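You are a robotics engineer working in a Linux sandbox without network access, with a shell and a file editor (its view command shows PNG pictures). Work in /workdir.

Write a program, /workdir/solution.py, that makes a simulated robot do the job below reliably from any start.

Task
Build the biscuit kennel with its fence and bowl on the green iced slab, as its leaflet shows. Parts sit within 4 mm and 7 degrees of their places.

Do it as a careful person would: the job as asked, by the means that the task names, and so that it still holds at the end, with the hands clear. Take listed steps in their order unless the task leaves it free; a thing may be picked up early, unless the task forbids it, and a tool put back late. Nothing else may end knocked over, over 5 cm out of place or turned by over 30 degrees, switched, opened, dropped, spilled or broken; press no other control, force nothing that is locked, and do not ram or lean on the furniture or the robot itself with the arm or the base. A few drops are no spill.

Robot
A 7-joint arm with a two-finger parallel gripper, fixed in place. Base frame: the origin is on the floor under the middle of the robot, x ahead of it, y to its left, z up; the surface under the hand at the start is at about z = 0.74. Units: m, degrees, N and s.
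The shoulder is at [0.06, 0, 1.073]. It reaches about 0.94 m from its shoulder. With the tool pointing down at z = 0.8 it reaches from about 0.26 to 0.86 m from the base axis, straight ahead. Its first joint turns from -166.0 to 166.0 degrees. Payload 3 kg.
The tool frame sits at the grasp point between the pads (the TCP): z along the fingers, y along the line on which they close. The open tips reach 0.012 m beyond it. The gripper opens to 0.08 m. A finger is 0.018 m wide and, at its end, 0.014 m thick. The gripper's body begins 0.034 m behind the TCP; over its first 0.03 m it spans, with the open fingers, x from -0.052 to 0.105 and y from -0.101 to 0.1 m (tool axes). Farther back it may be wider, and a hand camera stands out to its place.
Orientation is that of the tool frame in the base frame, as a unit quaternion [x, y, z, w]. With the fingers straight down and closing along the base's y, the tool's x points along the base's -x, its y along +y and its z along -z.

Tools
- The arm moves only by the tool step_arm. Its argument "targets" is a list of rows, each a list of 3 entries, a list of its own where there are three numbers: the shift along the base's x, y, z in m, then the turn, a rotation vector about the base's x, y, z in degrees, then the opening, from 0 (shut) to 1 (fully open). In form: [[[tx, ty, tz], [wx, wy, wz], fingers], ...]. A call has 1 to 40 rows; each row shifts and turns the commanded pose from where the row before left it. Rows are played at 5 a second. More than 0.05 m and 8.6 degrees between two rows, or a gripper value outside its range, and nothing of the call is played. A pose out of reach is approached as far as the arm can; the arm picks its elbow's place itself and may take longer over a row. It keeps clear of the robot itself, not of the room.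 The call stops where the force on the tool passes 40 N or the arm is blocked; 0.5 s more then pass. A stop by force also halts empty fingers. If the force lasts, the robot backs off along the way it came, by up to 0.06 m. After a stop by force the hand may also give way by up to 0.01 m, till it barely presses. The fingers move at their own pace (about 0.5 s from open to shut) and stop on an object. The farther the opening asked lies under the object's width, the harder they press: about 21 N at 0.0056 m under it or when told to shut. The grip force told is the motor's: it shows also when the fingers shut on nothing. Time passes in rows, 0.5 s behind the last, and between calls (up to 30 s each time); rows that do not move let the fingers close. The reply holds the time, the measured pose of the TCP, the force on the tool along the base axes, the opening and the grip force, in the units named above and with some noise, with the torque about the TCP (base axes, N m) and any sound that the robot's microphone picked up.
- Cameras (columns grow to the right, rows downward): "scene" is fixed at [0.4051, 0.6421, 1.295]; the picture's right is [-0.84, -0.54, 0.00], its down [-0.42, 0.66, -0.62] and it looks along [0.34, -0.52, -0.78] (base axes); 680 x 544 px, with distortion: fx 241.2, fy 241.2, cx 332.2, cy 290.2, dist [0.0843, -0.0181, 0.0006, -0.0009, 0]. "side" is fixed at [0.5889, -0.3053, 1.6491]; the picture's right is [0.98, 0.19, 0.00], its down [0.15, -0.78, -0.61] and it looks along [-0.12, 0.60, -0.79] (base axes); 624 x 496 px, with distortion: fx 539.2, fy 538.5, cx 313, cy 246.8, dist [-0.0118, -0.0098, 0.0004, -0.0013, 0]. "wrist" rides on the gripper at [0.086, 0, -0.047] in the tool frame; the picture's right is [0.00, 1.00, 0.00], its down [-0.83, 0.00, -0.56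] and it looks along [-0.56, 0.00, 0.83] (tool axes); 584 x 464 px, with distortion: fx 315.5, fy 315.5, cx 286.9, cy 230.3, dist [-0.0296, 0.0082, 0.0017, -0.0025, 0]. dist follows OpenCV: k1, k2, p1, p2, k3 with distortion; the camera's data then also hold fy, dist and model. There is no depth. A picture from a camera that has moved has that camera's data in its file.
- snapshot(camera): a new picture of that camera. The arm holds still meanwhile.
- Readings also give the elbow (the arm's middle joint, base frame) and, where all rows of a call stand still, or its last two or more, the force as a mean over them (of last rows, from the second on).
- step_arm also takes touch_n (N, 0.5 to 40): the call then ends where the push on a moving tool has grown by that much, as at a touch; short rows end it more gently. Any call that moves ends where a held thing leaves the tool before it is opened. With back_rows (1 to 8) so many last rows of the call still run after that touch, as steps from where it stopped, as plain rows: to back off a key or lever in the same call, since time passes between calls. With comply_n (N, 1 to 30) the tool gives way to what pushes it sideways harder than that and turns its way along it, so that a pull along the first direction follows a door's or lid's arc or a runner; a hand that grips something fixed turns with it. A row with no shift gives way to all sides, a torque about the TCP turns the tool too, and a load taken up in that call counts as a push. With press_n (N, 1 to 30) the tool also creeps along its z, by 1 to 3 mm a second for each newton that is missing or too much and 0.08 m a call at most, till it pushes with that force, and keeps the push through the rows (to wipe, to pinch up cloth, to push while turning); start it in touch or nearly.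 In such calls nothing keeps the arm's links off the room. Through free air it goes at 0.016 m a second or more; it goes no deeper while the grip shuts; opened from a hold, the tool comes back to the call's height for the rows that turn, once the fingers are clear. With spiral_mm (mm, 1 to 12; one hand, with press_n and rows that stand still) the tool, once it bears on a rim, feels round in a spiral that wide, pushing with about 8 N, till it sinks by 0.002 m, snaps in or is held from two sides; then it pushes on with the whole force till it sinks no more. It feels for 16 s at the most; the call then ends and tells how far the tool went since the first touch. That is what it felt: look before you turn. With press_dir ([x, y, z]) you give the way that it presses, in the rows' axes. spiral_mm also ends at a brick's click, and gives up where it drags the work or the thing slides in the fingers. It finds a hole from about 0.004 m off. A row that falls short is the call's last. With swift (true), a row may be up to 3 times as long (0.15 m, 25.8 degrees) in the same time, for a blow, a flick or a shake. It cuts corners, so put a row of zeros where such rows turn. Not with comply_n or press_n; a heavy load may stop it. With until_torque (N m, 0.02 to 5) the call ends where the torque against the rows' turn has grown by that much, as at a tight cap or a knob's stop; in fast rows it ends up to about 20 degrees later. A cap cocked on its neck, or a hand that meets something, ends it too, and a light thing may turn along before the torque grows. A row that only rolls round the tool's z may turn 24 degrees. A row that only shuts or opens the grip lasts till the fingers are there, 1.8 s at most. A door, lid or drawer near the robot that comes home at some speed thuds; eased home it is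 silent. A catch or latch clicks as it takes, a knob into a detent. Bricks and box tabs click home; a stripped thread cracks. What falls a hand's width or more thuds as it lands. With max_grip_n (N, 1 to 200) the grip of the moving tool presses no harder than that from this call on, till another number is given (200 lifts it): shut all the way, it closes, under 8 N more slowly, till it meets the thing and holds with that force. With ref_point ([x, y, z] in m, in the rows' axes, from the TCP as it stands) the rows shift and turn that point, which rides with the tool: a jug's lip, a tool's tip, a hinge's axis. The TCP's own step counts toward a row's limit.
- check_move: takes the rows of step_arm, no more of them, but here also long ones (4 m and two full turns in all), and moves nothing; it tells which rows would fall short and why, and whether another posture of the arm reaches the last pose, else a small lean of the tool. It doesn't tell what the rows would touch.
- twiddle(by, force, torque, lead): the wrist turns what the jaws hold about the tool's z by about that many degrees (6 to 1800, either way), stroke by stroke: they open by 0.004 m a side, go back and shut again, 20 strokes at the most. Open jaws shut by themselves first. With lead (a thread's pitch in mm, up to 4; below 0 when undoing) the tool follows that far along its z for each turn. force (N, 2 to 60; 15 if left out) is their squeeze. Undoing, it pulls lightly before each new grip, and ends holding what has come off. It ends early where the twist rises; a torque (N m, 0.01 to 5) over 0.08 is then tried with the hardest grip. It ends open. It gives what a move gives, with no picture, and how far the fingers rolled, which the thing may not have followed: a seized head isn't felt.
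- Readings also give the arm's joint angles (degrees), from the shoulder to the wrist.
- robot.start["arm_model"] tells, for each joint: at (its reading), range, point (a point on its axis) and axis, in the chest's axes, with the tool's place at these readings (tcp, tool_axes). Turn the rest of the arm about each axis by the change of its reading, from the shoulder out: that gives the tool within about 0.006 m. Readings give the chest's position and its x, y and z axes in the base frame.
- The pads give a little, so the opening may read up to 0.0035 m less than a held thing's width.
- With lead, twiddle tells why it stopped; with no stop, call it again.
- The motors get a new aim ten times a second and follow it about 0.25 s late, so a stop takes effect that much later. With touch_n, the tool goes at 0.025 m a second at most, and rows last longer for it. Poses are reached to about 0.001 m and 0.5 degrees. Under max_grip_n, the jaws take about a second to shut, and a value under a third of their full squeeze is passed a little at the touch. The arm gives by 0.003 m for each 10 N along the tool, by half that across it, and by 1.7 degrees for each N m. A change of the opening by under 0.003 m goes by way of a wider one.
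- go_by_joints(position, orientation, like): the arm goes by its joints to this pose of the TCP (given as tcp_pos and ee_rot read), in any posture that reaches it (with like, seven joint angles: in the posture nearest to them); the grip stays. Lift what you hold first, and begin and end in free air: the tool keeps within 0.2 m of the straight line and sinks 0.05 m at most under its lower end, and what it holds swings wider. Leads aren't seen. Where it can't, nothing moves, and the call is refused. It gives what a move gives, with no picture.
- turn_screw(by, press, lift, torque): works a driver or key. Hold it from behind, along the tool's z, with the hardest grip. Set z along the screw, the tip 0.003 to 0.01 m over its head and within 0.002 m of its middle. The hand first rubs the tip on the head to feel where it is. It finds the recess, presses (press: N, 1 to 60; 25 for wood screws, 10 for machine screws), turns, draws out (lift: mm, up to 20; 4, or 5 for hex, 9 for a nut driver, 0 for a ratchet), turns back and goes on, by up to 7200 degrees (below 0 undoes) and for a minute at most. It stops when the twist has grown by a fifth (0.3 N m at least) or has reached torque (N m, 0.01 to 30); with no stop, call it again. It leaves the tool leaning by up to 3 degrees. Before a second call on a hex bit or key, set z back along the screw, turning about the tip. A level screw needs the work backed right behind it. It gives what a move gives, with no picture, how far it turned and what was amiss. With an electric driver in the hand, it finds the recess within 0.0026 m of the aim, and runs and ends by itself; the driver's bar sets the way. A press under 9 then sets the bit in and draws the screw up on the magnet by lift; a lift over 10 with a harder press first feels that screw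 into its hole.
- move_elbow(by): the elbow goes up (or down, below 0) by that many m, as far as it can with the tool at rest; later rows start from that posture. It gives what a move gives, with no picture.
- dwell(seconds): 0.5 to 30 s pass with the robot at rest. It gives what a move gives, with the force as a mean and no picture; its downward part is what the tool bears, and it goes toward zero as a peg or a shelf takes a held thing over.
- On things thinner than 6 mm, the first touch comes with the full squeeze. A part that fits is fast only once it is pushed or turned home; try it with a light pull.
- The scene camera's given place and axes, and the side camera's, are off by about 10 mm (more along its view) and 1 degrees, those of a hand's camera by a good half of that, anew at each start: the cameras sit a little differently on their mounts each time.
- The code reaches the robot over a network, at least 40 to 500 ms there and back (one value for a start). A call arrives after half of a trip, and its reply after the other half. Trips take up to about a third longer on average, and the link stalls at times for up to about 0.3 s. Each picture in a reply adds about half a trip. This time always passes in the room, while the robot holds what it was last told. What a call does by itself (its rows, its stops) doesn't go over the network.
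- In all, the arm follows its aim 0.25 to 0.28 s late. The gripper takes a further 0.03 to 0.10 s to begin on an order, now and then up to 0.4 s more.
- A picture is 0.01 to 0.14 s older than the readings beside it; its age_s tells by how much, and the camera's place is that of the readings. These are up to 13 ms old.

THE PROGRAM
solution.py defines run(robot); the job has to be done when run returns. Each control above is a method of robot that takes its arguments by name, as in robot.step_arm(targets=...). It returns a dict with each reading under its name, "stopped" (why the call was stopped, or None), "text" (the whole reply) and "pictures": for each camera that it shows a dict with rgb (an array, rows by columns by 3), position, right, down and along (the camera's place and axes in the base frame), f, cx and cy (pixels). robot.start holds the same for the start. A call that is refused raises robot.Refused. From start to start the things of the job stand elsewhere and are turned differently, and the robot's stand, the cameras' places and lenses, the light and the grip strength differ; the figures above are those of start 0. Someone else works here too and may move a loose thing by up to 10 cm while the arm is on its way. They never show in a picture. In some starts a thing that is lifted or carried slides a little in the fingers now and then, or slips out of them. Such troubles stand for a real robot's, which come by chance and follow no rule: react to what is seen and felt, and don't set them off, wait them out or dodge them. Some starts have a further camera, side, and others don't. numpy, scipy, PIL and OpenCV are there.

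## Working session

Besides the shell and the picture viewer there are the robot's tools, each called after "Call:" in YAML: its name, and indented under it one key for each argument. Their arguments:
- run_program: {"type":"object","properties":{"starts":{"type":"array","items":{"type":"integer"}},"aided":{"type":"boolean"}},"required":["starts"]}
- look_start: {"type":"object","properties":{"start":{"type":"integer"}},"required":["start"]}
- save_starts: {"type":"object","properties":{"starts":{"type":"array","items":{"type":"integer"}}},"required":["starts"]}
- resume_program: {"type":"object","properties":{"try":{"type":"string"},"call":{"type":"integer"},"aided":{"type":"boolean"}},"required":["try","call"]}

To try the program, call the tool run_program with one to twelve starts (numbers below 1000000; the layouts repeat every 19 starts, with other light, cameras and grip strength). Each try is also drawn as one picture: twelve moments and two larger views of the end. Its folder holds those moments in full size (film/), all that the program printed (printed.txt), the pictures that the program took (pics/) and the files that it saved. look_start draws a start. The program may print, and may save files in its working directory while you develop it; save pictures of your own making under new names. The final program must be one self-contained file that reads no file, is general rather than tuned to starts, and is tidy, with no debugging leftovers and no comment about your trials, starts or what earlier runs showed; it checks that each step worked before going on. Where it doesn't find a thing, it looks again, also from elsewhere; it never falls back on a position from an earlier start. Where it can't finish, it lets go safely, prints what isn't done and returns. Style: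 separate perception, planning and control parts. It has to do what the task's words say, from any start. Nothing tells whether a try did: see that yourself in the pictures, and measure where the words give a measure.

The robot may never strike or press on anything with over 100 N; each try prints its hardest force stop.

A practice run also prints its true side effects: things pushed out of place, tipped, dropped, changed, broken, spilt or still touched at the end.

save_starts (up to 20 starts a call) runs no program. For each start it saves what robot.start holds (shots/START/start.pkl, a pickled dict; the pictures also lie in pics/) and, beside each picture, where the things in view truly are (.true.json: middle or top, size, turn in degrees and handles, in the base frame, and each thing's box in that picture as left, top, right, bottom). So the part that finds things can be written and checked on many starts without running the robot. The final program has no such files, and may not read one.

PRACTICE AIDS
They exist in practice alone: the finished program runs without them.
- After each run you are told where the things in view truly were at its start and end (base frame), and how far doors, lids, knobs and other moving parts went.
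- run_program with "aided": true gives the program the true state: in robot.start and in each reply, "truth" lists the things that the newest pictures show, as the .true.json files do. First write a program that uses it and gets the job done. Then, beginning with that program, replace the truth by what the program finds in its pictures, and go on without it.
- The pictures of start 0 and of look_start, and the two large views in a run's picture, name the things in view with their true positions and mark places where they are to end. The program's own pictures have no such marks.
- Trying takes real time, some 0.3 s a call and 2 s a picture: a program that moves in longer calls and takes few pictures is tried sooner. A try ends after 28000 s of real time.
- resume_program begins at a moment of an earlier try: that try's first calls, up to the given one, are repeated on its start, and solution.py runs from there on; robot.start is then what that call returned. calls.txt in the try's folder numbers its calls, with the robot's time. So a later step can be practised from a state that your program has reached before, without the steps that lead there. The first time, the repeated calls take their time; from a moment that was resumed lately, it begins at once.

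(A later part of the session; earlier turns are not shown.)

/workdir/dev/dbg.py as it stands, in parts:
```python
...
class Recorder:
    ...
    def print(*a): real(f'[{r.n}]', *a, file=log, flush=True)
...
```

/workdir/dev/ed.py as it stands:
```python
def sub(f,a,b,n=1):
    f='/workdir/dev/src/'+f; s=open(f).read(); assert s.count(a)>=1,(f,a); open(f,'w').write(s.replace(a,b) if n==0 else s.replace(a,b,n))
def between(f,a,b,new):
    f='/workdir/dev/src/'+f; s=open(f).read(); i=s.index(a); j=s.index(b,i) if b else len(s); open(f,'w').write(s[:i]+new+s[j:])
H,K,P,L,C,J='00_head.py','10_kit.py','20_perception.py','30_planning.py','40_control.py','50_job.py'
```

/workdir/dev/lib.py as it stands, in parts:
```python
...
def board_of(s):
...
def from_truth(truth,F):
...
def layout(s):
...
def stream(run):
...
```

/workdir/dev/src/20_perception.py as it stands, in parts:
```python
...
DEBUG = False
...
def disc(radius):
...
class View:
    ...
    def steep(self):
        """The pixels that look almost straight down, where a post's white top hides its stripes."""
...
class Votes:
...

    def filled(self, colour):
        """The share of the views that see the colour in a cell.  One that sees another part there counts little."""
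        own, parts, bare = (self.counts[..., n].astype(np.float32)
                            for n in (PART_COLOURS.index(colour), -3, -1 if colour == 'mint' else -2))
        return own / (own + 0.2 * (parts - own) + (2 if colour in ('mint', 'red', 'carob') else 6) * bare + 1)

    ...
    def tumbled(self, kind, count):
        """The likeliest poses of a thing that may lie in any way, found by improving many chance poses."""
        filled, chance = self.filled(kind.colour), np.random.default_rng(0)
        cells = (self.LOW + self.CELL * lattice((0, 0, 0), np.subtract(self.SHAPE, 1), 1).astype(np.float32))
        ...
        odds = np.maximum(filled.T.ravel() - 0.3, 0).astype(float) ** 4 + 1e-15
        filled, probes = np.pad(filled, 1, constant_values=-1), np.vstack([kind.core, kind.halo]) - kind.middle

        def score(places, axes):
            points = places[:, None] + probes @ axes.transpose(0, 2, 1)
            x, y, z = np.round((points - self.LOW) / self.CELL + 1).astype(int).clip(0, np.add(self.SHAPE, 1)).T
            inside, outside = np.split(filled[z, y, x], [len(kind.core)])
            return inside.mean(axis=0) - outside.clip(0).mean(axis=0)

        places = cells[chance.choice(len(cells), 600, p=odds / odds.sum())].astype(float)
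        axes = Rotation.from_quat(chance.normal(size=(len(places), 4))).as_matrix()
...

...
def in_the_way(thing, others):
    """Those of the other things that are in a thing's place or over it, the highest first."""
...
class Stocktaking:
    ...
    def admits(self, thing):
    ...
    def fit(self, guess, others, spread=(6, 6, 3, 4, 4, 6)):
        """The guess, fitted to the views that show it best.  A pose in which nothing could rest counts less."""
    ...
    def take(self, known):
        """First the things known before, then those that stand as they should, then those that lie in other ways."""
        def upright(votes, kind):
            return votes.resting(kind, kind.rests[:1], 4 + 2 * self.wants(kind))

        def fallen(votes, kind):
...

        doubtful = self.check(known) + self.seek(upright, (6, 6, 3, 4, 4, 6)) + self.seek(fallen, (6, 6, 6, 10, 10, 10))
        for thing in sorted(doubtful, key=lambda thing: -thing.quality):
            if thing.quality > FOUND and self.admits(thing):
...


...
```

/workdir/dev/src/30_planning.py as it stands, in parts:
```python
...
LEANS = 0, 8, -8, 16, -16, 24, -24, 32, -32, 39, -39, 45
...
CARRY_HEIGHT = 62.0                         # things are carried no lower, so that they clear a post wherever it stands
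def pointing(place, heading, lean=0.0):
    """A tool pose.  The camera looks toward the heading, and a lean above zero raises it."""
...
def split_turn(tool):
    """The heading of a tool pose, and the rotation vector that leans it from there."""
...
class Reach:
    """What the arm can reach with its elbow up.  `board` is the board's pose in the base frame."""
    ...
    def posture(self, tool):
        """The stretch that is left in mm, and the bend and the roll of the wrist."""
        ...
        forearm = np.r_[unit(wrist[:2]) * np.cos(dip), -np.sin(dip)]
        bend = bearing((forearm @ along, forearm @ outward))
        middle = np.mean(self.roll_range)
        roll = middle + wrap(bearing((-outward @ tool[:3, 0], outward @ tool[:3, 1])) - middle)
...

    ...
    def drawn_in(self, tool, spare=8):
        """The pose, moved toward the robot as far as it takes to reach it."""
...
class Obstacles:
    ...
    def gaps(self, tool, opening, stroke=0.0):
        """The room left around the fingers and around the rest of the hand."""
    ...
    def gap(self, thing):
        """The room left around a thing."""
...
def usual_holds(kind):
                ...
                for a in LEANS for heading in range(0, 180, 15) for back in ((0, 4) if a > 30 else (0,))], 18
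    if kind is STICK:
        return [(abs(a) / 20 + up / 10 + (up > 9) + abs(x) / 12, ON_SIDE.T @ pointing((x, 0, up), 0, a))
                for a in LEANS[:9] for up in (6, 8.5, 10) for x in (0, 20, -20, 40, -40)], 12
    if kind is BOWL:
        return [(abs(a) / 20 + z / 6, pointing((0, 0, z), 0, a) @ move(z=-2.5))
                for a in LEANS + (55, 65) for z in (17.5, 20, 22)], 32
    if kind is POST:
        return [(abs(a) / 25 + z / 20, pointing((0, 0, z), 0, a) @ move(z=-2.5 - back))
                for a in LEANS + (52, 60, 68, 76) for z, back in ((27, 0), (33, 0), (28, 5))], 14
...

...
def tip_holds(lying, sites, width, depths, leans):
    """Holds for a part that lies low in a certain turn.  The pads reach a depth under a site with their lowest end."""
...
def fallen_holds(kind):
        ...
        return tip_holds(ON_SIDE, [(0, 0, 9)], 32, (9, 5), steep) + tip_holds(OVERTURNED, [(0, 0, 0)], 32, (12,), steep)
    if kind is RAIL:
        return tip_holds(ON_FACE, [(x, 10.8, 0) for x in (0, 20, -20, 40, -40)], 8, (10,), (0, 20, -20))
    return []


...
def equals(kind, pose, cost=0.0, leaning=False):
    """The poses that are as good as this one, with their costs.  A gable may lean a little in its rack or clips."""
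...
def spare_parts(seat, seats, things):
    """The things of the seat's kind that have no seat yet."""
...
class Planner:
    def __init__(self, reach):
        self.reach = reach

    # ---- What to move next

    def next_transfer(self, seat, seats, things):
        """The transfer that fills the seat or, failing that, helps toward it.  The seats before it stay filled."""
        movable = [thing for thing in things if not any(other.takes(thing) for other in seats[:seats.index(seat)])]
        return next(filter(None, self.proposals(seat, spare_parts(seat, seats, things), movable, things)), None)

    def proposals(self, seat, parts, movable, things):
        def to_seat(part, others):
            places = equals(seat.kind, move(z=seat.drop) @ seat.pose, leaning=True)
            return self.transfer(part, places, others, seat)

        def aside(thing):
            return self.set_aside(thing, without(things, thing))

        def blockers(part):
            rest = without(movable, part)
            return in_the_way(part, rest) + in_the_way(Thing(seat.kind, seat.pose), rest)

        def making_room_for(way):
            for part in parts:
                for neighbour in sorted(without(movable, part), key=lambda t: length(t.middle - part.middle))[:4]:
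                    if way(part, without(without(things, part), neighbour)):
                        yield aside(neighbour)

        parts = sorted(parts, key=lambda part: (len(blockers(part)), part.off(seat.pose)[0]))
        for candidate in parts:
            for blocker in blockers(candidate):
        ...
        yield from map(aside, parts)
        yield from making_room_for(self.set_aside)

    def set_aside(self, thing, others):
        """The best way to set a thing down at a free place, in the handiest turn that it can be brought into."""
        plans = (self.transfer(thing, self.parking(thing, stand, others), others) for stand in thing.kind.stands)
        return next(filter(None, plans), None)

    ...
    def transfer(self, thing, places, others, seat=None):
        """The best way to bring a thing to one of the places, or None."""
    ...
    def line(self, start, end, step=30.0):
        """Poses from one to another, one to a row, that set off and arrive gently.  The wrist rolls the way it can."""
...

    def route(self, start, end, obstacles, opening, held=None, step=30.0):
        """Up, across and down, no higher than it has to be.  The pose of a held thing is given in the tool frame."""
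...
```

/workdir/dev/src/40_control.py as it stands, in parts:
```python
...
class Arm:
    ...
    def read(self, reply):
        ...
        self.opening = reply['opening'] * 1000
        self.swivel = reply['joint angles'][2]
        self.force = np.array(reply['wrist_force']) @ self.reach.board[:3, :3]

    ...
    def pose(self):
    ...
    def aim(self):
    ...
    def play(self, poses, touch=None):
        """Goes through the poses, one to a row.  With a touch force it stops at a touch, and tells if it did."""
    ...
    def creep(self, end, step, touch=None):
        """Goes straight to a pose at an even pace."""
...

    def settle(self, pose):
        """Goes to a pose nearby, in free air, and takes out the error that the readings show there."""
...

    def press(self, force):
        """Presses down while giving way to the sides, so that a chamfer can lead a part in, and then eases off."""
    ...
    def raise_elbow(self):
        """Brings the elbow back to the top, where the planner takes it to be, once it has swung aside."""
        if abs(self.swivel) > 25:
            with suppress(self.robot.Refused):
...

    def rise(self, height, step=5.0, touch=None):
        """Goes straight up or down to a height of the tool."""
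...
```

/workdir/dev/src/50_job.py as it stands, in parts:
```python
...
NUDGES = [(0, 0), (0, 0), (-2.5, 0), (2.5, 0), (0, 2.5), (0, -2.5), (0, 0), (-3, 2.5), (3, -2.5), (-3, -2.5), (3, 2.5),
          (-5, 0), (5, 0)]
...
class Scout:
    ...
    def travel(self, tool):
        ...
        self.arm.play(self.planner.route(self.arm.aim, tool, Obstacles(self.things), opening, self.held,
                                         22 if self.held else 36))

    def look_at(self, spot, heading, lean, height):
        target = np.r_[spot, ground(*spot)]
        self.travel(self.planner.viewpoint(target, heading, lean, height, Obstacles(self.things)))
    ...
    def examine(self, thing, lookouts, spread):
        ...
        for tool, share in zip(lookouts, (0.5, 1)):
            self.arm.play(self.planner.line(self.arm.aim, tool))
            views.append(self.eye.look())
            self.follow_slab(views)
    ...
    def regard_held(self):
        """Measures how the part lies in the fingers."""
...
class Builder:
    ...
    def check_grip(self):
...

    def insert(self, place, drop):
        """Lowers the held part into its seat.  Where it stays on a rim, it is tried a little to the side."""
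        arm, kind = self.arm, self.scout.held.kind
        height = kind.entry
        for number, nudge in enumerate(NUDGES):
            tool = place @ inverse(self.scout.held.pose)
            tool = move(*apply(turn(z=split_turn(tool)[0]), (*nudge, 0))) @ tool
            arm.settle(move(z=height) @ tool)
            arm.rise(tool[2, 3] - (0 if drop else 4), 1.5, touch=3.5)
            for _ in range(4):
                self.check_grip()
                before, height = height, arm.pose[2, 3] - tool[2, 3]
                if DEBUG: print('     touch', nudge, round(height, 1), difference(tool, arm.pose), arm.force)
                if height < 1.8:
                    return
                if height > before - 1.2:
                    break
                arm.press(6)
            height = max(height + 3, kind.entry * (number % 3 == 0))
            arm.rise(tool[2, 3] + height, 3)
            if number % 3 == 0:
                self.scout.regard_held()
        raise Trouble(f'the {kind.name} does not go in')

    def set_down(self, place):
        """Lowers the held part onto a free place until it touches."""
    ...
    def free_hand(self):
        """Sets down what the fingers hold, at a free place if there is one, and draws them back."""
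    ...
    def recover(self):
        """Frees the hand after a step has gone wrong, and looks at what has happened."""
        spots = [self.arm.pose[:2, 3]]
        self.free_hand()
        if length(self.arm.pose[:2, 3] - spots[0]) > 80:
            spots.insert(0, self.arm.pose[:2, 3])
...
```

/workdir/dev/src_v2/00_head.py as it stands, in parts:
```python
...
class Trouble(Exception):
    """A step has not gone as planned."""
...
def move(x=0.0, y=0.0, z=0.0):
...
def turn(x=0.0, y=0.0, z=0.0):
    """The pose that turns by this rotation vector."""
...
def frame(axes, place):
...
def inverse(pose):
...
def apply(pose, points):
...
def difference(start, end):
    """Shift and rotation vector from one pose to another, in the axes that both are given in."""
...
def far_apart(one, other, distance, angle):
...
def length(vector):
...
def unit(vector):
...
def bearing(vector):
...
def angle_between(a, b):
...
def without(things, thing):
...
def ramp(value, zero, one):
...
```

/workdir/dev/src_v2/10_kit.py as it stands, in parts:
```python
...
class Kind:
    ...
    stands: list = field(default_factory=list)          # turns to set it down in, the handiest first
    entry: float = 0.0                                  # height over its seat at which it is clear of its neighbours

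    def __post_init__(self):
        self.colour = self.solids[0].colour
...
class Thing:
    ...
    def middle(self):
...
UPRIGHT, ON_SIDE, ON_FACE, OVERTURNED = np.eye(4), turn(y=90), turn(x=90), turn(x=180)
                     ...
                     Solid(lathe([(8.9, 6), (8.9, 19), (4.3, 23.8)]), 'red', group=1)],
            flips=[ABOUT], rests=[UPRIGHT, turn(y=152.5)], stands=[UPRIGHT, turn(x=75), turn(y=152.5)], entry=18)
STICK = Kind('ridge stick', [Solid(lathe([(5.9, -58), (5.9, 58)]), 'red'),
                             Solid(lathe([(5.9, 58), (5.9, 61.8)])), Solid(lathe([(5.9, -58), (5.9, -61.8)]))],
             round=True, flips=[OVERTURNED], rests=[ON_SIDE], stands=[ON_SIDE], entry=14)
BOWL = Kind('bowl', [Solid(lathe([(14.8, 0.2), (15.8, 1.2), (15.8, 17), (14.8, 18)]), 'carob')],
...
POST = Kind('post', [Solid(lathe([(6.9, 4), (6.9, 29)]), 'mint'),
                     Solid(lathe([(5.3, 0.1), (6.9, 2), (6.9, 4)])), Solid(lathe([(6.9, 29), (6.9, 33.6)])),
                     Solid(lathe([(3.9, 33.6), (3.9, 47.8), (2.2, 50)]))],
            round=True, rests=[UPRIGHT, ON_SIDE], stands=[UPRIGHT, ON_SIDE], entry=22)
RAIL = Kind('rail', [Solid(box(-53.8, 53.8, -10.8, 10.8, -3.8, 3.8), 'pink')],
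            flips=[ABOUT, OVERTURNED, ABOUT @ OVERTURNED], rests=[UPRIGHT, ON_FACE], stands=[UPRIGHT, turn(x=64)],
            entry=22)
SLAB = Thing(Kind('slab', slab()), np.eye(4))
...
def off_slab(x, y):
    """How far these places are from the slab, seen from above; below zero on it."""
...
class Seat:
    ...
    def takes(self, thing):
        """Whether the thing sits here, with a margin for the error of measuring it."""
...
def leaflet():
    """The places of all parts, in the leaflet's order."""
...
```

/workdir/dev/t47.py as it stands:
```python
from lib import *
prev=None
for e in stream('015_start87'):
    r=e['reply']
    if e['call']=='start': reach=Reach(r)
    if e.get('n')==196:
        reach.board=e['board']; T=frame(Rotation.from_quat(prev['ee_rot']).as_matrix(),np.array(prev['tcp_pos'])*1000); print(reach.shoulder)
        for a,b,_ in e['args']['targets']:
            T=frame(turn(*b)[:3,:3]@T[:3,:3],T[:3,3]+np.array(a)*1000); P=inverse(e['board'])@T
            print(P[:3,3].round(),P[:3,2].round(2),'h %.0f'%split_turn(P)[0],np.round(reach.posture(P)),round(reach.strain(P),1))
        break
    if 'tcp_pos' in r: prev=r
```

```bash
cd /workdir/dev; cat lib.py; for r in 008 010 013; do for d in ../runs/${r}_start*; do grep -l "not where it was" $d/log.txt; done; done; python t47.py
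```

```text
import glob,pickle,time,sys
for f in sorted(glob.glob('/workdir/dev/src/[0-9]*.py')): exec(compile(open(f).read(),f,'exec'))
np.set_printoptions(suppress=True,precision=2,linewidth=200)
MG=frame(np.array([[0,-.8269,-.5624],[1,0,0],[0,-.5624,.8269]]),(85.8,0,-47.6))
def old(f,opening=80,white=(1.03,1,.95)):
    he=np.load('/workdir/dev/he0.npy'); F=move(529.2,319.7,749.1)@turn(z=-45)
    d=pickle.load(open(f,'rb')); v=View(d['pictures']['wrist'],d.get('opening',opening/1000)*1000,white)
    v.camera=inverse(F)@v.given@twist(he); v.tool=inverse(F)@v.given@inverse(MG); return v
def V0(n): return old(f'/workdir/runs/002_start0/{n}.pkl' if n[0]=='v' else f'/workdir/runs/003_start0/{n}.pkl' if n[0]=='w' else f'/workdir/runs/007_start0/{n}.pkl')
def bgr(v,s=1): return cv2.resize((v.rgb[:,:,::-1].clip(0,1)*255).astype(np.uint8),None,fx=s,fy=s,interpolation=cv2.INTER_CUBIC)
def sheet(ims,nc,out='/workdir/dev/a.png'):
    ims=list(ims); h=max(i.shape[0] for i in ims); w=max(i.shape[1] for i in ims)
    ims=[np.pad(i,((0,h-i.shape[0]),(0,w-i.shape[1]),(0,0))) for i in ims]
    while len(ims)%nc: ims.append(np.zeros_like(ims[0]))
    cv2.imwrite(out,np.vstack([np.hstack(ims[i:i+nc]) for i in range(0,len(ims),nc)]))
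PAL=dict(white=(110,110,110),lawn=(0,120,0),cocoa=(120,40,40),biscuit=(0,140,255),carob=(255,0,0),pink=(255,150,255),red=(0,0,255),mint=(255,255,0))
def classes(v):
    im=np.zeros(v.rgb.shape,np.uint8)
    for c,col in PAL.items(): im[v.shade(c,v.camera[2,3]*1.15 if v.camera is not None else 300)>127]=col
    im[(v.shade('cocoa')>127)&(v.shade('biscuit')>127)&(v.shade('carob')<128)]=(0,70,130)
    return im
def overlay(v,things,others=(),s=3,crop=True,reach=2):
    im=bgr(v,s); P=[]
    for t in things:
        pose=inverse(v.camera)@t.pose; e=find_edges(v,t,pose,reach,[o for o in others if o is not t]); m=misfit(v,e,pose); p=v.project(apply(pose,e.points)); P.append(p)
        for q,w,r in zip(p,e.weights,m):
            cv2.circle(im,tuple(np.round(((q+.5)*s-.5)*16).astype(int)),int(16*max(1,s/2.5)),(0,255,255) if w>.1 and abs(r)<1.2 else (255,0,255) if w>.1 else (255,80,0),-1,cv2.LINE_AA,4)
    P=np.vstack(P) if P else np.zeros((0,2))
    if crop and len(P):
        a=np.maximum(P.min(0)-15,0).astype(int)*s; b=(P.max(0)+15).astype(int)*s; im=im[a[1]:b[1],a[0]:b[0]]
    return im[::-1,::-1]
def show(t): 
    z=t.pose[:3,2]; return f"{t.kind.name:13s} at {t.pose[:3,3].round(1)} yaw {bearing(t.pose[:3,0]):.1f} z {z.round(3)} q {t.quality:.2f}"
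import json
ORG={}
def board_of(s):
    s%=19
    if s not in ORG:
        for c in ('scene','wrist'):
            g=[t for t in json.load(open(f'/workdir/shots/{s}/pics/000_{c}.true.json'))['things'] if t['name'].startswith('closed')]
            if g: break
        o=np.array(g[0]['centre'][:2])*1000-turn(z=-45)[:2,:2]@[-270,115]; o0=np.array([529.2,319.7]); o=o0+np.round((o-o0)/35.355)*35.355
        ORG[s]=move(o[0],o[1],749.1)@turn(z=-45)
    return ORG[s]
NAMES={'closed':CLOSED_GABLE,'doorway':DOORWAY_GABLE,'wall':WALL,'roof':ROOF,'stick':STICK,'bowl':BOWL,'post':POST,'rail':RAIL}
def from_truth(truth,F):
    out=[]
    for t in truth:
        k=[v for n,v in NAMES.items() if n in t['name']]
        if not k: continue
        k=k[0]; p=apply(inverse(F),np.array(t['centre'])*1000); y=t['yaw']+45
        R=turn(z=y-90)@ON_SIDE if k is STICK else turn(z=y)
        th=Thing(k,move(*p)@R@move(*-k.middle)); th.tilt=t['tilt']; out.append(th)
    return out
def layout(s):
    th={}
    for f in glob.glob(f'/workdir/shots/{s}/pics/*.true.json'):
        for t in json.load(open(f))['things']: th[(t['name'],tuple(t['centre']))]=t
    return from_truth(th.values(),board_of(s))
def start_of(s): return pickle.load(open(f'/workdir/shots/{s}/start.pkl','rb'))
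KINDS={k.name:k for k in NAMES.values()}
def records(run):
    out=[]
    with open(f'/workdir/runs/{run}/rec.pkl','rb') as f:
        while True:
            try: out.append(pickle.load(f))
            except EOFError: return out
def shots_of(rec): return [e for e in rec if e['call']=='snapshot' and 'wrist' in e['reply']['pictures']]
def view_of(e,cal=None):
    cal=cal or e
    v=View(e['reply']['pictures']['wrist'],e['opening'],cal['white']); g=inverse(cal['board'])@v.given
    v.camera=g@cal['mount_error']; v.tool=g@inverse(MG); v.e=e; return v
class Stub: pass
def eye_for(board,s=0):
    arm=Stub(); arm.reach=Reach(start_of(s%19)); arm.reach.board=board; arm.opening=80
    eye=Eye(None,arm); eye.mounts=[MG]; return eye
S8=[21,23,26,27,28,29,30,31,33,35,36,37]
import os
def cal_views(s,run='008'):
    sh=[]
    for e in stream(f'{run}_start{s}'):
        if e['call']=='snapshot': sh.append(e)
        if len(sh)==(17 if run=='008' else 24): break
    vs=[view_of(e,sh[-1]) for e in sh]; f=f'/workdir/dev/cal_{run}_{s}.pkl'
    eye=eye_for(sh[-1]['board'],s); eye.mount_error=sh[-1]['mount_error']
    if os.path.exists(f): eye.arm.reach.board,eye.mount_error=pickle.load(open(f,'rb'))
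    for v in vs: eye.locate(v)
    if not os.path.exists(f):
        eye.calibrate(vs); pickle.dump((eye.arm.reach.board,eye.mount_error),open(f,'wb'))
    th={}
    for e in sh:
        for t in e['reply']['truth']: th[(t['name'],tuple(t['centre']))]=t
    return vs,from_truth(th.values(),eye.arm.reach.board)
def compare(found,truth):
    out=''; used=set()
    for t in truth:
        c=[f for f in found if f.kind is t.kind and length(f.middle-t.middle)<15]
        if not c: out+=f' MISS {t.kind.name}{t.middle.round()}'
        else:
            f=c[0]; used.add(f); d=length(f.middle-t.middle); a=abs(angle_between(f.pose[:3,2],t.pose[:3,2])); a=min(a,180-a)
            if d>2 or a>5 or f.quality<.6: out+=f' [{t.kind.name} d{d:.1f} a{a:.0f} q{f.quality:.2f}]'
    for f in found:
        if f not in used: out+=f' FALSE {f.kind.name}{f.middle.round()} q{f.quality:.2f}'
    return out
def stream(run):
    with open(f'/workdir/runs/{run}/rec.pkl','rb') as f:
        while True:
            try: yield pickle.load(f)
            except EOFError: return
def scene_of(e): return [BOARD,SLAB]+[Thing(KINDS[n],p) for n,p,_ in e['things']]
def truth_near(e,t):
    c=[x for x in from_truth(e['reply'].get('truth',[]),e['board']) if x.kind is t.kind]
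    return min(c,key=lambda x:length(x.middle-t.middle)) if c else None
../runs/010_start45/log.txt
../runs/010_start46/log.txt
../runs/010_start49/log.txt
../runs/013_start70/log.txt
../runs/013_start74/log.txt
[  -5.55 -606.97  324.03]
[  73. -151.   91.] [ 0.93  0.   -0.37] h 180 [312.  60. -67.] 0.0
[  73. -151.   91.] [ 0.93  0.01 -0.37] h 180 [312.  60. -67.] 0.0
[  73. -151.   91.] [ 0.93  0.01 -0.37] h 179 [313.  60. -67.] 0.0
[  73. -152.   91.] [ 0.93  0.01 -0.37] h 178 [314.  59. -66.] 0.0
[  74. -152.   91.] [ 0.93  0.01 -0.38] h 177 [316.  58. -64.] 0.0
[  75. -152.   90.] [ 0.92  0.02 -0.38] h 176 [318.  57. -63.] 0.0
[  76. -153.   90.] [ 0.92  0.03 -0.39] h 174 [320.  56. -61.] 0.0
[  77. -153.   90.] [ 0.92  0.03 -0.4 ] h 172 [323.  55. -59.] 0.0
[  78. -154.   90.] [ 0.91  0.04 -0.41] h 170 [326.  54. -57.] 0.0
[  80. -154.   90.] [ 0.91  0.05 -0.41] h 168 [330.  52. -54.] 0.0
[  81. -155.   90.] [ 0.9   0.06 -0.43] h 165 [334.  50. -51.] 0.0
[  83. -156.   90.] [ 0.9   0.07 -0.44] h 162 [338.  49. -48.] 0.0
[  85. -157.   90.] [ 0.89  0.09 -0.45] h 159 [342.  47. -44.] 0.0
[  87. -157.   90.] [ 0.88  0.1  -0.46] h 155 [347.  44. -41.] 0.0
[  89. -158.   89.] [ 0.88  0.11 -0.47] h 152 [352.  42. -37.] 0.0
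[  91. -159.   89.] [ 0.87  0.13 -0.48] h 148 [357.  40. -33.] 0.0
[  93. -160.   89.] [ 0.86  0.15 -0.5 ] h 144 [362.  37. -29.] 0.0
[  96. -161.   89.] [ 0.85  0.16 -0.51] h 140 [368.  34. -24.] 0.0
[  98. -162.   89.] [ 0.83  0.18 -0.52] h 136 [373.  31. -20.] 0.0
[ 101. -164.   89.] [ 0.82  0.2  -0.53] h 131 [379.  28. -15.] 0.0
[ 104. -165.   88.] [ 0.81  0.22 -0.55] h 126 [384.  25. -10.] 0.0
[ 107. -166.   88.] [ 0.79  0.24 -0.56] h 122 [390.  22.  -5.] 0.0
[ 109. -167.   88.] [ 0.78  0.26 -0.57] h 117 [395.  19.  -0.] 0.0
[ 112. -168.   88.] [ 0.76  0.28 -0.58] h 112 [400.  15.   5.] 0.1
[ 115. -170.   88.] [ 0.75  0.3  -0.59] h 106 [405.  12.  10.] 0.3
[ 118. -171.   87.] [ 0.73  0.33 -0.6 ] h 101 [410.   8.  16.] 1.2
[ 122. -172.   87.] [ 0.71  0.35 -0.61] h 96 [415.   4.  21.] inf
[ 125. -174.   87.] [ 0.69  0.37 -0.61] h 90 [419.   0.  26.] inf
[ 128. -175.   87.] [ 0.68  0.4  -0.62] h 85 [423.  -4.  32.] inf
[ 131. -176.   86.] [ 0.65  0.42 -0.63] h 79 [426.  -8.  37.] inf
[ 134. -178.   86.] [ 0.63  0.45 -0.63] h 74 [429. -12.  42.] inf
[ 138. -179.   86.] [ 0.61  0.47 -0.63] h 68 [431. -16.  48.] inf
[ 141. -181.   86.] [ 0.59  0.5  -0.64] h 62 [433. -21.  53.] inf
[ 144. -182.   86.] [ 0.57  0.52 -0.64] h 56 [434. -25.  58.] inf
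[ 148. -184.   85.] [ 0.55  0.54 -0.64] h 51 [434. -29.  63.] inf
[ 151. -185.   85.] [ 0.52  0.57 -0.64] h 45 [434. -34.  67.] inf
[ 155. -186.   85.] [ 0.5   0.59 -0.63] h 39 [434. -39.  72.] inf
[ 158. -188.   85.] [ 0.48  0.61 -0.63] h 33 [433. -44.  76.] inf
[ 161. -189.   84.] [ 0.45  0.64 -0.62] h 28 [431. -49.  78.] inf
[ 165. -191.   84.] [ 0.43  0.66 -0.62] h 22 [429. -53.  81.] infgrep: ../runs/008_start21/log.txt: No such file or directory
grep: ../runs/008_start23/log.txt: No such file or directory
grep: ../runs/008_start26/log.txt: No such file or directory
grep: ../runs/008_start27/log.txt: No such file or directory
grep: ../runs/008_start28/log.txt: No such file or directory
grep: ../runs/008_start29/log.txt: No such file or directory
grep: ../runs/008_start30/log.txt: No such file or directory
grep: ../runs/008_start31/log.txt: No such file or directory
grep: ../runs/008_start33/log.txt: No such file or directory
grep: ../runs/008_start35/log.txt: No such file or directory
grep: ../runs/008_start36/log.txt: No such file or directory
grep: ../runs/008_start37/log.txt: No such file or directory
```

```bash
cd /workdir/dev; grep -h "not where it was" -B3 ../runs/010_start4[569]/log.txt ../runs/013_start74/log.txt | cut -c1-170 | head -40; cat > t48.py <<'E'
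from lib import *
# parts whose true place differs between the first and a later sight while untouched
for run in sys.argv[1:]:
    first=None; out=[]
    rec=[(e.get('n',0),e.get('board'),e['reply'].get('truth'),e.get('tag'),e.get('things')) for e in stream(run) if e['reply'].get('truth') and e['reply'].get('pictures')]
    s=int(run.split('start')[1]); L=layout(s%19); F=board_of(s%19)
    seats=leaflet(); seen=set()
    for n,b,tr,tag,th in rec:
        for t in from_truth(tr,F):
            if any(l.kind is t.kind and length(l.middle-t.middle)<4 for l in L): continue
            if t.middle[2]>55 or off_slab(*t.middle[:2])<0: continue
            key=(t.kind.name,tuple((t.middle/5).round()))
            if key not in seen: seen.add(key); out.append((n,t.kind.name,t.middle.round().tolist()))
    print(run,out[:6])
E
python t48.py $(cd ../runs; ls -d 010_* 013_*)
```

```text
[212] bowl: the fingers have not closed on the bowl
[214] bowl: cost 6.0 from [ -46.5 -174.1    6.5] h 179 lean 8 post [ 324.   19. -114.] h 180 lean 8 post [  60.   54. -114.]
[217]      examine bowl [ -46.8 -174.5   -2.6] yaw -1.0 tilt 0.0 q 0.01 [0.5 0. ]
[225] bowl: the bowl is not where it was
--
[245]    seated [0.5 0. ]
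[245] post 2: cost 2.9 from [-180.9  -60.    25.2] h 90 lean 0 post [287.  21.  15.] h 120 lean 0 post [234.  28. -47.]
[248]      examine post [-181.8  -61.3   -0. ] yaw -0.5 tilt 0.0 q 0.00 [1.6 0. ]
[256] post 2: the post is not where it was
--
[149] left roof: cost 3.7 from [215.   84.8  12.5] h -180 lean 8 post [  65.   51. -111.] h 180 lean 27 post [116.  57. -76.]
[152]      examine roof [226.   84.6  -0.1] yaw 178.8 tilt 0.0 q 0.33 [11.   1.2]
[154]      examine roof [226.3  84.7   1. ] yaw 178.8 tilt 0.0 q 0.32 [11.3  1.2]
[163] left roof: the roof is not where it was
--
[335]    seated [0.7 0. ]
[335] post 4: post to seat cost 5.0 from [-314.5  -69.7   25. ] w 14 h 90 lean 24 post [42. 78. 16.] h -135 lean 24 post [  16.   39. -143.]
[338]      examine post [-316.7  -70.1    0.1] yaw 0.1 tilt 0.0 q 0.11 [2.2 0. ]
[338] Setback: the post is not where it was.
010_start39 []
010_start40 []
010_start42 []
010_start43 [(286, 'post', [153.0, -64.0, 25.0]), (374, 'rail', [221.0, -104.0, 9.0])]
010_start45 [(217, 'bowl', [-43.0, -195.0, 1.0])]
010_start46 [(215, 'post', [-163.0, -81.0, 7.0]), (215, 'post', [-278.0, -149.0, 25.0])]
010_start48 []
010_start49 [(143, 'roof', [226.0, 56.0, 12.0])]
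013_start57 []
013_start60 []
013_start63 [(215, 'bowl', [209.0, -4.0, 9.0]), (409, 'rail', [258.0, 78.0, 39.0]), (416, 'rail', [259.0, 79.0, 4.0]), (436, 'post', [83.0, 185.0, -2.0])]
013_start65 []
013_start66 []
013_start69 []
013_start70 [(465, 'rail', [218.0, 40.0, 37.0]), (472, 'rail', [219.0, 39.0, 4.0])]
013_start71 [(446, 'rail', [259.0, 82.0, 38.0]), (452, 'rail', [260.0, 82.0, 4.0])]
013_start72 []
013_start73 []
013_start74 [(151, 'roof', [188.0, 99.0, 12.0]), (195, 'roof', [139.0, -100.0, 41.0]), (202, 'roof', [140.0, -100.0, 12.0])]
013_start75 []
```

```bash
cd /workdir/dev; cat > t49.py <<'E'
from lib import *
rows=[]
for run in sys.argv[1:]:
    for e in stream(run):
        r=e['reply']
        if e['call']=='start': reach=Reach(r); continue
        if e['call']!='step_arm': continue
        reach.board=e['board']; T=inverse(e['board'])@frame(Rotation.from_quat(r['ee_rot']).as_matrix(),np.array(r['tcp_pos'])*1000)
        rad=unit((T[:3,3]-reach.shoulder)*(1,1,0)); side=np.cross((0,0,1),rad)
        rows.append((run[-2:],e['n'],angle_between(T[:3,2],(0,0,-1)),T[:3,2]@rad,T[:3,2]@side,reach.posture(T),r['joint angles'],T,reach.shoulder))
pickle.dump((rows,reach),open('post.pkl','wb'))
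last=None
for r in rows:
    if r[2]>38:
        key=(r[0],round(r[3],1),round(r[4],1))
        if key!=last: print(r[0],r[1],'lean %.0f out %.2f side %.2f'%r[2:5],np.round(r[5]),np.round(r[6]))
        last=key
E
python t49.py $(cd ../runs; ls -d 015_*) | head -70
```

```text
80 166 lean 39 out 0.62 side -0.11 [  96.    3. -164.] [   6.   53.    1.   83.  -44.    7. -131.]
81 232 lean 39 out 0.62 side -0.11 [  97.    2. -164.] [   1.   54.    7.   82.  -56.    9. -124.]
83 327 lean 39 out 0.62 side 0.07 [  80.    5. -190.] [ -24.   62.   27.   77.  -52.   12. -155.]
83 331 lean 39 out 0.62 side 0.03 [  42.    8. -185.] [  -7.   69.   13.   65.  -26.   10. -168.]
83 353 lean 39 out 0.62 side -0.12 [  96.    3. -162.] [  -5.   53.    3.   82.  -50.    8. -126.]
85 567 lean 45 out 0.13 side -0.69 [186.  50. -86.] [ 39.  30.   5. 107. -59.  60. -52.]
85 724 lean 39 out 0.11 side -0.62 [188.  47. -89.] [ 33.  29.  11. 108. -56.  57. -56.]
85 741 lean 49 out 0.14 side -0.74 [186.  52. -87.] [ 37.  31.   8. 107. -63.  64. -51.]
85 831 lean 38 out 0.10 side -0.61 [184.  48. -89.] [ 44.  30.  -3. 108. -48.  54. -60.]
86 229 lean 41 out 0.24 side -0.61 [78. 51. 27.] [ 71.  50. -23.  80. -31.  48.  42.]
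86 239 lean 41 out 0.15 side -0.64 [62. 61. 32.] [ 77.  51. -21.  73. -30.  58.  46.]
87 172 lean 41 out 0.37 side 0.54 [239.  29.  -7.] [  9.  19.  32. 120.  50.  34. -40.]
87 185 lean 68 out 0.30 side -0.88 [292.  56. -78.] [ 69.  24. -27. 128. -73.  62. -33.]
87 192 lean 68 out 0.23 side -0.90 [268.  59. -69.] [ 71.  36. -22. 124. -69.  61. -27.]
87 196 lean 52 out 0.77 side -0.15 [430. -54.  80.] [ -81.   88.   67.  159. -164.   67.  119.]
```

```bash
cd /workdir/dev; rm -rf src_v3; cp -r src src_v3; cat > e1.py <<'E'
from ed import *
# ---- reach: wrist flip
sub(L,"""        bend = bearing((forearm @ along, forearm @ outward))
""","""        bend = bearing((forearm @ along, forearm @ outward)) if outward[:2] @ hub[:2] > 0 else -90
""")
between(L,"    def route(self",None,'''    def crossing(self, start, end, step):
        """Poses from one to another that are in reach.  The tool goes upright if the wrist would bend back on the way."""
        way = self.line(start, end, step)
        bends = [self.reach.posture(tool)[1] for tool in [start] + way]
        if min(bends) < min(bends[0], bends[-1], 8) - 3:
            stops = [start] + [pointing(tool[:3, 3], split_turn(tool)[0]) for tool in (start, end)] + [end]
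            way = [tool for a, b in zip(stops, stops[1:]) for tool in self.line(a, b, step)]
        return [self.reach.drawn_in(tool, 3) for tool in way]

    def route(self, start, end, obstacles, opening, held=None, step=30.0):
        """Poses that lead up and across to over the end, no higher than it has to be.

        The pose of a held thing is given in the tool frame.
        """
        def clear(tool):
            if held:
                thing = Thing(held.kind, tool @ held.pose)
                if apply(thing.pose, held.kind.corners)[:, 2].min() < CARRY_HEIGHT or obstacles.gap(thing) < 12:
                    return False
            return tool[2, 3] > CARRY_HEIGHT + 15 and min(obstacles.gaps(tool, opening)) > 12

        for height in np.arange(min(start[2, 3], end[2, 3]), 480, 12):
            top = [self.reach.drawn_in(move(z=max(height - tool[2, 3], 0)) @ tool, 4) for tool in (start, end)]
            across = self.crossing(*top, step)
            if all(clear(tool) for tool in [top[0]] + across):
                return self.line(start, top[0], step) + across
        raise Trouble('there is no clear way for the hand')
''')
# ---- control
sub(C,"""        self.swivel = reply['joint angles'][2]
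""","""        self.joints = reply['joint angles']
""")
sub(C,"abs(self.swivel) > 25","abs(self.joints[2]) > 25")
between(C,"    def settle(self","    def press(self",'''    def feel(self, end, step=5.0):
        """Goes straight to a pose through what should be free air, ready to stop if it is not."""
        if self.creep(end, step, touch=5):
            raise Trouble('something is in the way')

    def settle(self, pose):
        """Goes to a pose nearby, and takes out the error that the readings show there."""
        for _ in range(4):
            self.feel(pose, 3)
            error = difference(self.told, self.reading)
            self.told = frame(turn(*error[3:] / 2)[:3, :3] @ self.told[:3, :3], self.told[:3, 3] + error[:3] / 2)
            if length(error[:3]) < 0.7 and length(error[3:]) < 0.5:
                break

''')
sub(C,"    def rise(self",'''    def untangle(self):
        """Takes the arm up and back to the posture that it began in, if it has wound itself into another."""
        if abs(self.joints[4]) < 110 and abs(self.joints[2]) < 70:
            return
        for _ in range(12):
            with suppress(Trouble):
                self.rise(max(self.aim[2, 3], 280), 20)
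                break
        start = self.robot.start
        if self.pose[2, 3] > 220:
            with suppress(self.robot.Refused):
                self.read(self.robot.go_by_joints(position=start['tcp_pos'], orientation=start['ee_rot'],
                                                  like=start['joint angles']))
                self.told = self.reading

    def rise(self''')
# ---- job
sub(J,"""                                         22 if self.held else 36))
""","""                                         22 if self.held else 36))
        if far_apart(self.arm.aim, tool, 1, 1):
            self.arm.feel(tool)
""")
sub(J,"""            self.arm.play(self.planner.line(self.arm.aim, tool))
            views.append""","""            if far_apart(self.arm.aim, tool, 1, 1):
                self.arm.feel(tool)
            views.append""")
between(J,"    def insert(self","    def set_down(self",'''    def insert(self, place, drop):
        """Lowers the held part into its seat.  Where it stays on a rim, it is tried a little to the side."""
        arm, kind = self.arm, self.scout.held.kind
        for nudge in NUDGES:
            tool, height = place @ inverse(self.scout.held.pose), kind.entry
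            tool = move(*apply(turn(z=split_turn(tool)[0]), (*nudge, 0))) @ tool
            arm.settle(move(z=height) @ tool)
            arm.rise(tool[2, 3] - (0 if drop else 4), 1.5, touch=3.5)
            for _ in range(4):
                self.check_grip()
                before, (*aside, height) = height, difference(tool, arm.pose)[:3]
                if DEBUG: print('     touch', nudge, round(height, 1), difference(tool, arm.pose), arm.force)
                if height < 1.8:
                    return
                if not kind.snug or height > before - 1.2 or length(aside) > 4:
                    break
                arm.press(6)
            arm.rise(tool[2, 3] + kind.entry, 3)
            self.scout.regard_held()
        raise Trouble(f'the {kind.name} does not go in')

''')
sub(J,"""        spots = [self.arm.pose[:2, 3]]
        self.free_hand()""","""        spots = [self.arm.pose[:2, 3]]
        self.arm.untangle()
        self.free_hand()""")
sub(K,"""clear of its neighbours
""","""clear of its neighbours
    snug: bool = True                                   # it is pushed into its seat, and not just laid there
""")
sub(K,"turn(y=152.5)], entry=18)","turn(y=152.5)], entry=18,\n            snug=False)")
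sub(K,"stands=[ON_SIDE], entry=14)","stands=[ON_SIDE], entry=14, snug=False)")
E
python e1.py; cat t5.py; cat t45.py; cat t44.py; ls cases; python - <<'E'
import sys; sys.argv=['x']
from lib import *
print([ (s,round(min(off_slab(*t.middle[:2]) for t in layout(s)))) for s in range(19)])
E
```

```text
from lib import *
import lib
if os.environ.get('OLD'):
    for f in sorted(glob.glob('/workdir/dev/src_v1/[0-3]*.py')): exec(compile(open(f).read(),f,'exec'),lib.__dict__)
    lib.NAMES.update({'closed':lib.CLOSED_GABLE,'doorway':lib.DOORWAY_GABLE,'wall':lib.WALL,'roof':lib.ROOF,'stick':lib.STICK,'bowl':lib.BOWL,'post':lib.POST,'rail':lib.RAIL})
from lib import *
OLD=os.environ.get('OLD')
for s in map(int,sys.argv[1:]):
    R=Reach(start_of(s)); R.board=board_of(s); P=Planner(R); loose=layout(s); placed=[]; t00=time.time()
    seats=leaflet()
    for seat in seats:
        t0=time.time(); c=sorted([t for t in loose if t.kind is seat.kind],key=lambda t:t.off(seat.pose)[0])
        if not c: print(s,'  none',seat.name); continue
        if OLD:
            for t in c:
                pl=P.transfer(t,[move(z=seat.drop)@seat.pose],[x for x in loose if x is not t]+placed)
                if pl: break
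        else: pl=P.next_transfer(seat,seats,loose+placed)
        if pl is None: print(s,'  NO PLAN',seat.name,c[0].pose[:3,3]); loose.remove(c[0])
        else:
            t=pl.thing; H=pl.hold if OLD else pl.hold.pose; a=t.pose@pl.pick; b=pl.place@H
            f=lambda T:f"h {split_turn(T)[0]:4.0f} lean {length(split_turn(T)[1]):2.0f}"
            print(f"{s} {seat.name:11s} {t.pose[:2,3].round()} {H[:3,3].round()+0} {f(a)} | {f(b)} op {pl.opening:.0f} {'' if OLD or pl.seat else 'PARK '+t.kind.name} # {pl.cost:4.1f} {time.time()-t0:.1f}s")
            loose.remove(t if t.kind is seat.kind else c[0])
        placed.append(Thing(seat.kind,seat.pose))
from lib import *
import lib
lib.DEBUG=int(os.environ.get('D',0))
seats=leaflet()
for f in sys.argv[1:]:
    c=pickle.load(open(f,'rb')); vs=[view_of(e,c[0]) for e in c]; known=scene_of(c[0])[2:]; t0=time.time()
    tr={}
    for e in c:
        for t in from_truth(e['reply']['truth'],c[0]['board']): tr[t.kind.name,tuple(t.middle.round(0))]=t
    found=Stocktaking(vs,seats).take(list(known))
    changed=[t for t in tr.values() if not any(k.kind is t.kind and length(k.middle-t.middle)<4 for k in known)]
    out=''
    for t in changed:
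        m=[x for x in found if x.kind is t.kind and length(x.middle-t.middle)<12]
        out+=f' {t.kind.name}{t.middle.round().astype(int)}t{t.tilt}: '+(f'd{length(m[0].middle-t.middle):.1f} t{angle_between(m[0].pose[:3,2],(0,0,1)):.0f} q{m[0].quality:.2f}' if m else 'MISS')
    for x in found:
        if x not in known and not any(x.kind is t.kind and length(x.middle-t.middle)<12 for t in tr.values()): out+=f' FALSE {x.kind.name}{x.middle.round().astype(int)} q{x.quality:.2f}'
    print(os.path.basename(f)[:-4],len(found),f'{time.time()-t0:.0f}s',out,flush=True)
    if lib.DEBUG: sheet([cv2.resize(overlay(v,[x for x in found if x not in known],[BOARD,SLAB]+found,2,crop=False),None,fx=.5,fy=.5,interpolation=cv2.INTER_AREA) for v in vs[:4]],2)
from lib import *
import lib
# cut out every recovery review of a run: the views, what was known before, and the truth
def cases(run):
    out=[]; cur=[]; 
    for e in stream(run):
        if e['call']=='snapshot' and 'search' in e.get('tag',[]):
            cur.append(e)
        elif cur and 'search' not in e.get('tag',[]):
            out.append(cur); cur=[]
    if cur: out.append(cur)
    return out
if __name__=='__main__':
  for run in sys.argv[1:]:
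    for c in cases(run):
        if 'recover' not in c[0]['tag']: continue
        c=c[:8] if len(c)==8 else c[:4]
        for e in c: e['reply']['pictures']={'wrist':e['reply']['pictures']['wrist']}
        pickle.dump(c,open(f'/workdir/dev/cases/{run}_{c[0]["n"]:04d}.pkl','wb'))
013_start63_0215.pkl
013_start63_0436.pkl
015_start80_0227.pkl
015_start80_0350.pkl
015_start81_0129.pkl
015_start81_0248.pkl
015_start81_0294.pkl
015_start81_0337.pkl
015_start81_0432.pkl
015_start81_0473.pkl
015_start82_0127.pkl
015_start82_0173.pkl
015_start82_0391.pkl
015_start82_0420.pkl
015_start82_0521.pkl
015_start82_0538.pkl
015_start82_0735.pkl
015_start82_0881.pkl
015_start82_1023.pkl
015_start83_0110.pkl
015_start83_0208.pkl
015_start83_0345.pkl
015_start83_0443.pkl
015_start83_0521.pkl
015_start83_0572.pkl
015_start83_0595.pkl
015_start84_0092.pkl
015_start84_0286.pkl
015_start84_0445.pkl
015_start85_0064.pkl
015_start85_0187.pkl
015_start85_0371.pkl
015_start85_0530.pkl
015_start85_0665.pkl
015_start85_0793.pkl
015_start86_0109.pkl
015_start86_0277.pkl
015_start87_0085.pkl
015_start87_0110.pkl
[(0, 85), (1, 44), (2, 53), (3, 43), (4, 28), (5, 44), (6, 55), (7, 84), (8, 52), (9, 67), (10, 85), (11, 26), (12, 52), (13, 31), (14, 37), (15, 45), (16, 26), (17, 42), (18, 59)]
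```

```bash
cd /workdir/dev; python t45.py cases/*.pkl > t45_before.txt 2>&1 & cd /workdir/dev; sleep 2; cat > e2.py <<'E'
from ed import *
sub(C,"def feel(self, end, step=5.0)","def feel(self, end, step=4.0)")
# ---- recognition
sub(P,"""        filled, probes = np.pad(filled, 1, constant_values=-1), np.vstack([kind.core, kind.halo]) - kind.middle

        def score(places, axes):
            points = places[:, None] + probes @ axes.transpose(0, 2, 1)
            x, y, z = np.round((points - self.LOW) / self.CELL + 1).astype(int).clip(0, np.add(self.SHAPE, 1)).T
            inside, outside = np.split(filled[z, y, x], [len(kind.core)])
            return inside.mean(axis=0) - outside.clip(0).mean(axis=0)
""","""        filled, probes = np.pad(filled, 1, constant_values=-1), np.vstack([kind.core, kind.halo]) - kind.middle

        def score(places, axes):
            points = places[:, None] + probes @ axes.transpose(0, 2, 1)
            x, y, z = self.cells(points).T
            inside, outside = np.split(filled[z, y, x], [len(kind.core)])
            afloat = (points[..., 2].T - self.tops[y, x])[:len(kind.core)].min(axis=0)
            return inside.mean(axis=0) - outside.clip(0).mean(axis=0) - 0.5 * ramp(afloat, 8, 40)
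""")
sub(P,"""    def filled(self, colour):""",'''    def cells(self, points):
        """The cells in which points lie, counted from a border of one cell around the space."""
        return np.round((points - self.LOW) / self.CELL + 1).astype(int).clip(0, np.add(self.SHAPE, 1))

    @cached_property
    def tops(self):
        """For each column of cells, the height of the known things around it."""
        tops = np.zeros(np.add(self.SHAPE, 2)[1::-1], np.float32)
        for thing in [SLAB] + self.known:
            points = apply(thing.pose, thing.kind.cloud)
            x, y, _ = self.cells(points).T
            np.maximum.at(tops, (y, x), points[:, 2])
        return cv2.dilate(tops, disc(2))

    def filled(self, colour):''')
sub(P,'''        """First the things known before, then those that stand as they should, then those that lie in other ways."""''',
'''        """First the things known before, then those that stand as they should, then those that lie in other ways.

        A part that has fallen into a seat is half hidden by its neighbours, and is looked for there by name.
        """''')
sub(P,"""        for thing in sorted(doubtful, key=lambda thing: -thing.quality):""",
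"""        guesses = [Thing(seat.kind, seat.pose) for seat in self.seats] * bool(known)
        fits = [self.fit(guess, self.found) for guess in guesses if self.admits(guess)]
        doubtful += [thing for thing in fits if thing.quality > 0.5]
        for thing in sorted(doubtful, key=lambda thing: -thing.quality):""")
# ---- planning
sub(L,"for a in LEANS[:9] for up in (6, 8.5, 10) for x in (0, 20, -20, 40, -40)], 12",
      "for a in LEANS[:9] for up in (6, 8.5, 10) for x in (0, 20, -20, 40, -40)], 12")
sub(L,"""    if kind is POST:
        return (tip_holds""","""    if kind is STICK:
        return tip_holds(ON_SIDE, [(0, 0, z) for z in (0, 25, -25, 45, -45)], 12, (4.4,), steep)
    if kind is POST:
        return (tip_holds""")
sub(L,"""        return tip_holds(ON_FACE, [(x, 10.8, 0) for x in (0, 20, -20, 40, -40)], 8, (10,), (0, 20, -20))
    return []
""","""        pass
""")
sub(L,"""    if kind is RAIL:
        pass
""","""    return (tip_holds(ON_FACE, [(x, 10.8, 0) for x in (0, 20, -20, 40, -40)], 8, (10,), (0, 20, -20))
            + tip_holds(UPRIGHT, [(x, 0, 3.8) for x in (0, 25, -25, 42, -42)], 22, (5,), steep[2:]))
""")
sub(L,"""        self.reach = reach

    # ---- What""","""        self.reach = reach
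        self.hemmed_in = None       # the place of a part for whose sake seated ones are being taken out

    # ---- What""")
between(L,"    def next_transfer(self","        def aside(thing)",'''    def next_transfer(self, seat, seats, things):
        """The transfer that fills the seat or, failing that, helps toward it.

        What has fallen on the slab is taken first, while there is most room around it.
        """
        def urgent(thing):
            hemmed_in = self.hemmed_in is not None and length(thing.middle - self.hemmed_in) < 15
            return hemmed_in or off_slab(*thing.middle[:2]) < 15 and not any(other.takes(thing) for other in seats)

        built = [thing for other in seats[:seats.index(seat)] for thing in things if other.takes(thing)]
        movable = [thing for thing in things if thing not in built]
        strays = sorted(filter(urgent, movable), key=lambda thing: -thing.middle[2])
        plans = (plan for parts in [[stray] for stray in strays] + [spare_parts(seat, seats, things)]
                 for plan in self.proposals(seat, parts, movable, built))
        return next(filter(None, plans), None)

    def proposals(self, seat, parts, movable, built):
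        """Transfers that move one of the parts or make room for that, each if it is possible, the most direct first."""
        things = movable + built

        def to_seat(part, others):
            places = equals(seat.kind, move(z=seat.drop) @ seat.pose, leaning=True)
            return self.transfer(part, places, others, seat) if part.kind is seat.kind else None

''')
sub(L,"""            return in_the_way(part, rest) + in_the_way(Thing(seat.kind, seat.pose), rest)
""","""            return in_the_way(part, rest) + in_the_way(Thing(seat.kind, seat.pose), rest)
""")
sub(L,"""        yield from making_room_for(self.set_aside)
""","""        yield from making_room_for(self.set_aside)
        for part in parts:
            if built and self.set_aside(part, without(movable, part)):
                self.hemmed_in = part.middle
                yield aside(built[-1])
""")
E
python e2.py; python lint.py; wait; cat t45_before.txt
```

```text
undefined x top
unused ['__getattr__', 'sys', '__post_init__']
attrs? ['as_matrix', 'equations', 'step_arm', 'flush', 'snapshot', 'as_rotvec', 'extract_stack', 'print_exc', 'move_elbow', 'process_time']
Still running in the background as job /tmp/bash_jobs.1000/409064a7a56f (pid 6366).
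```

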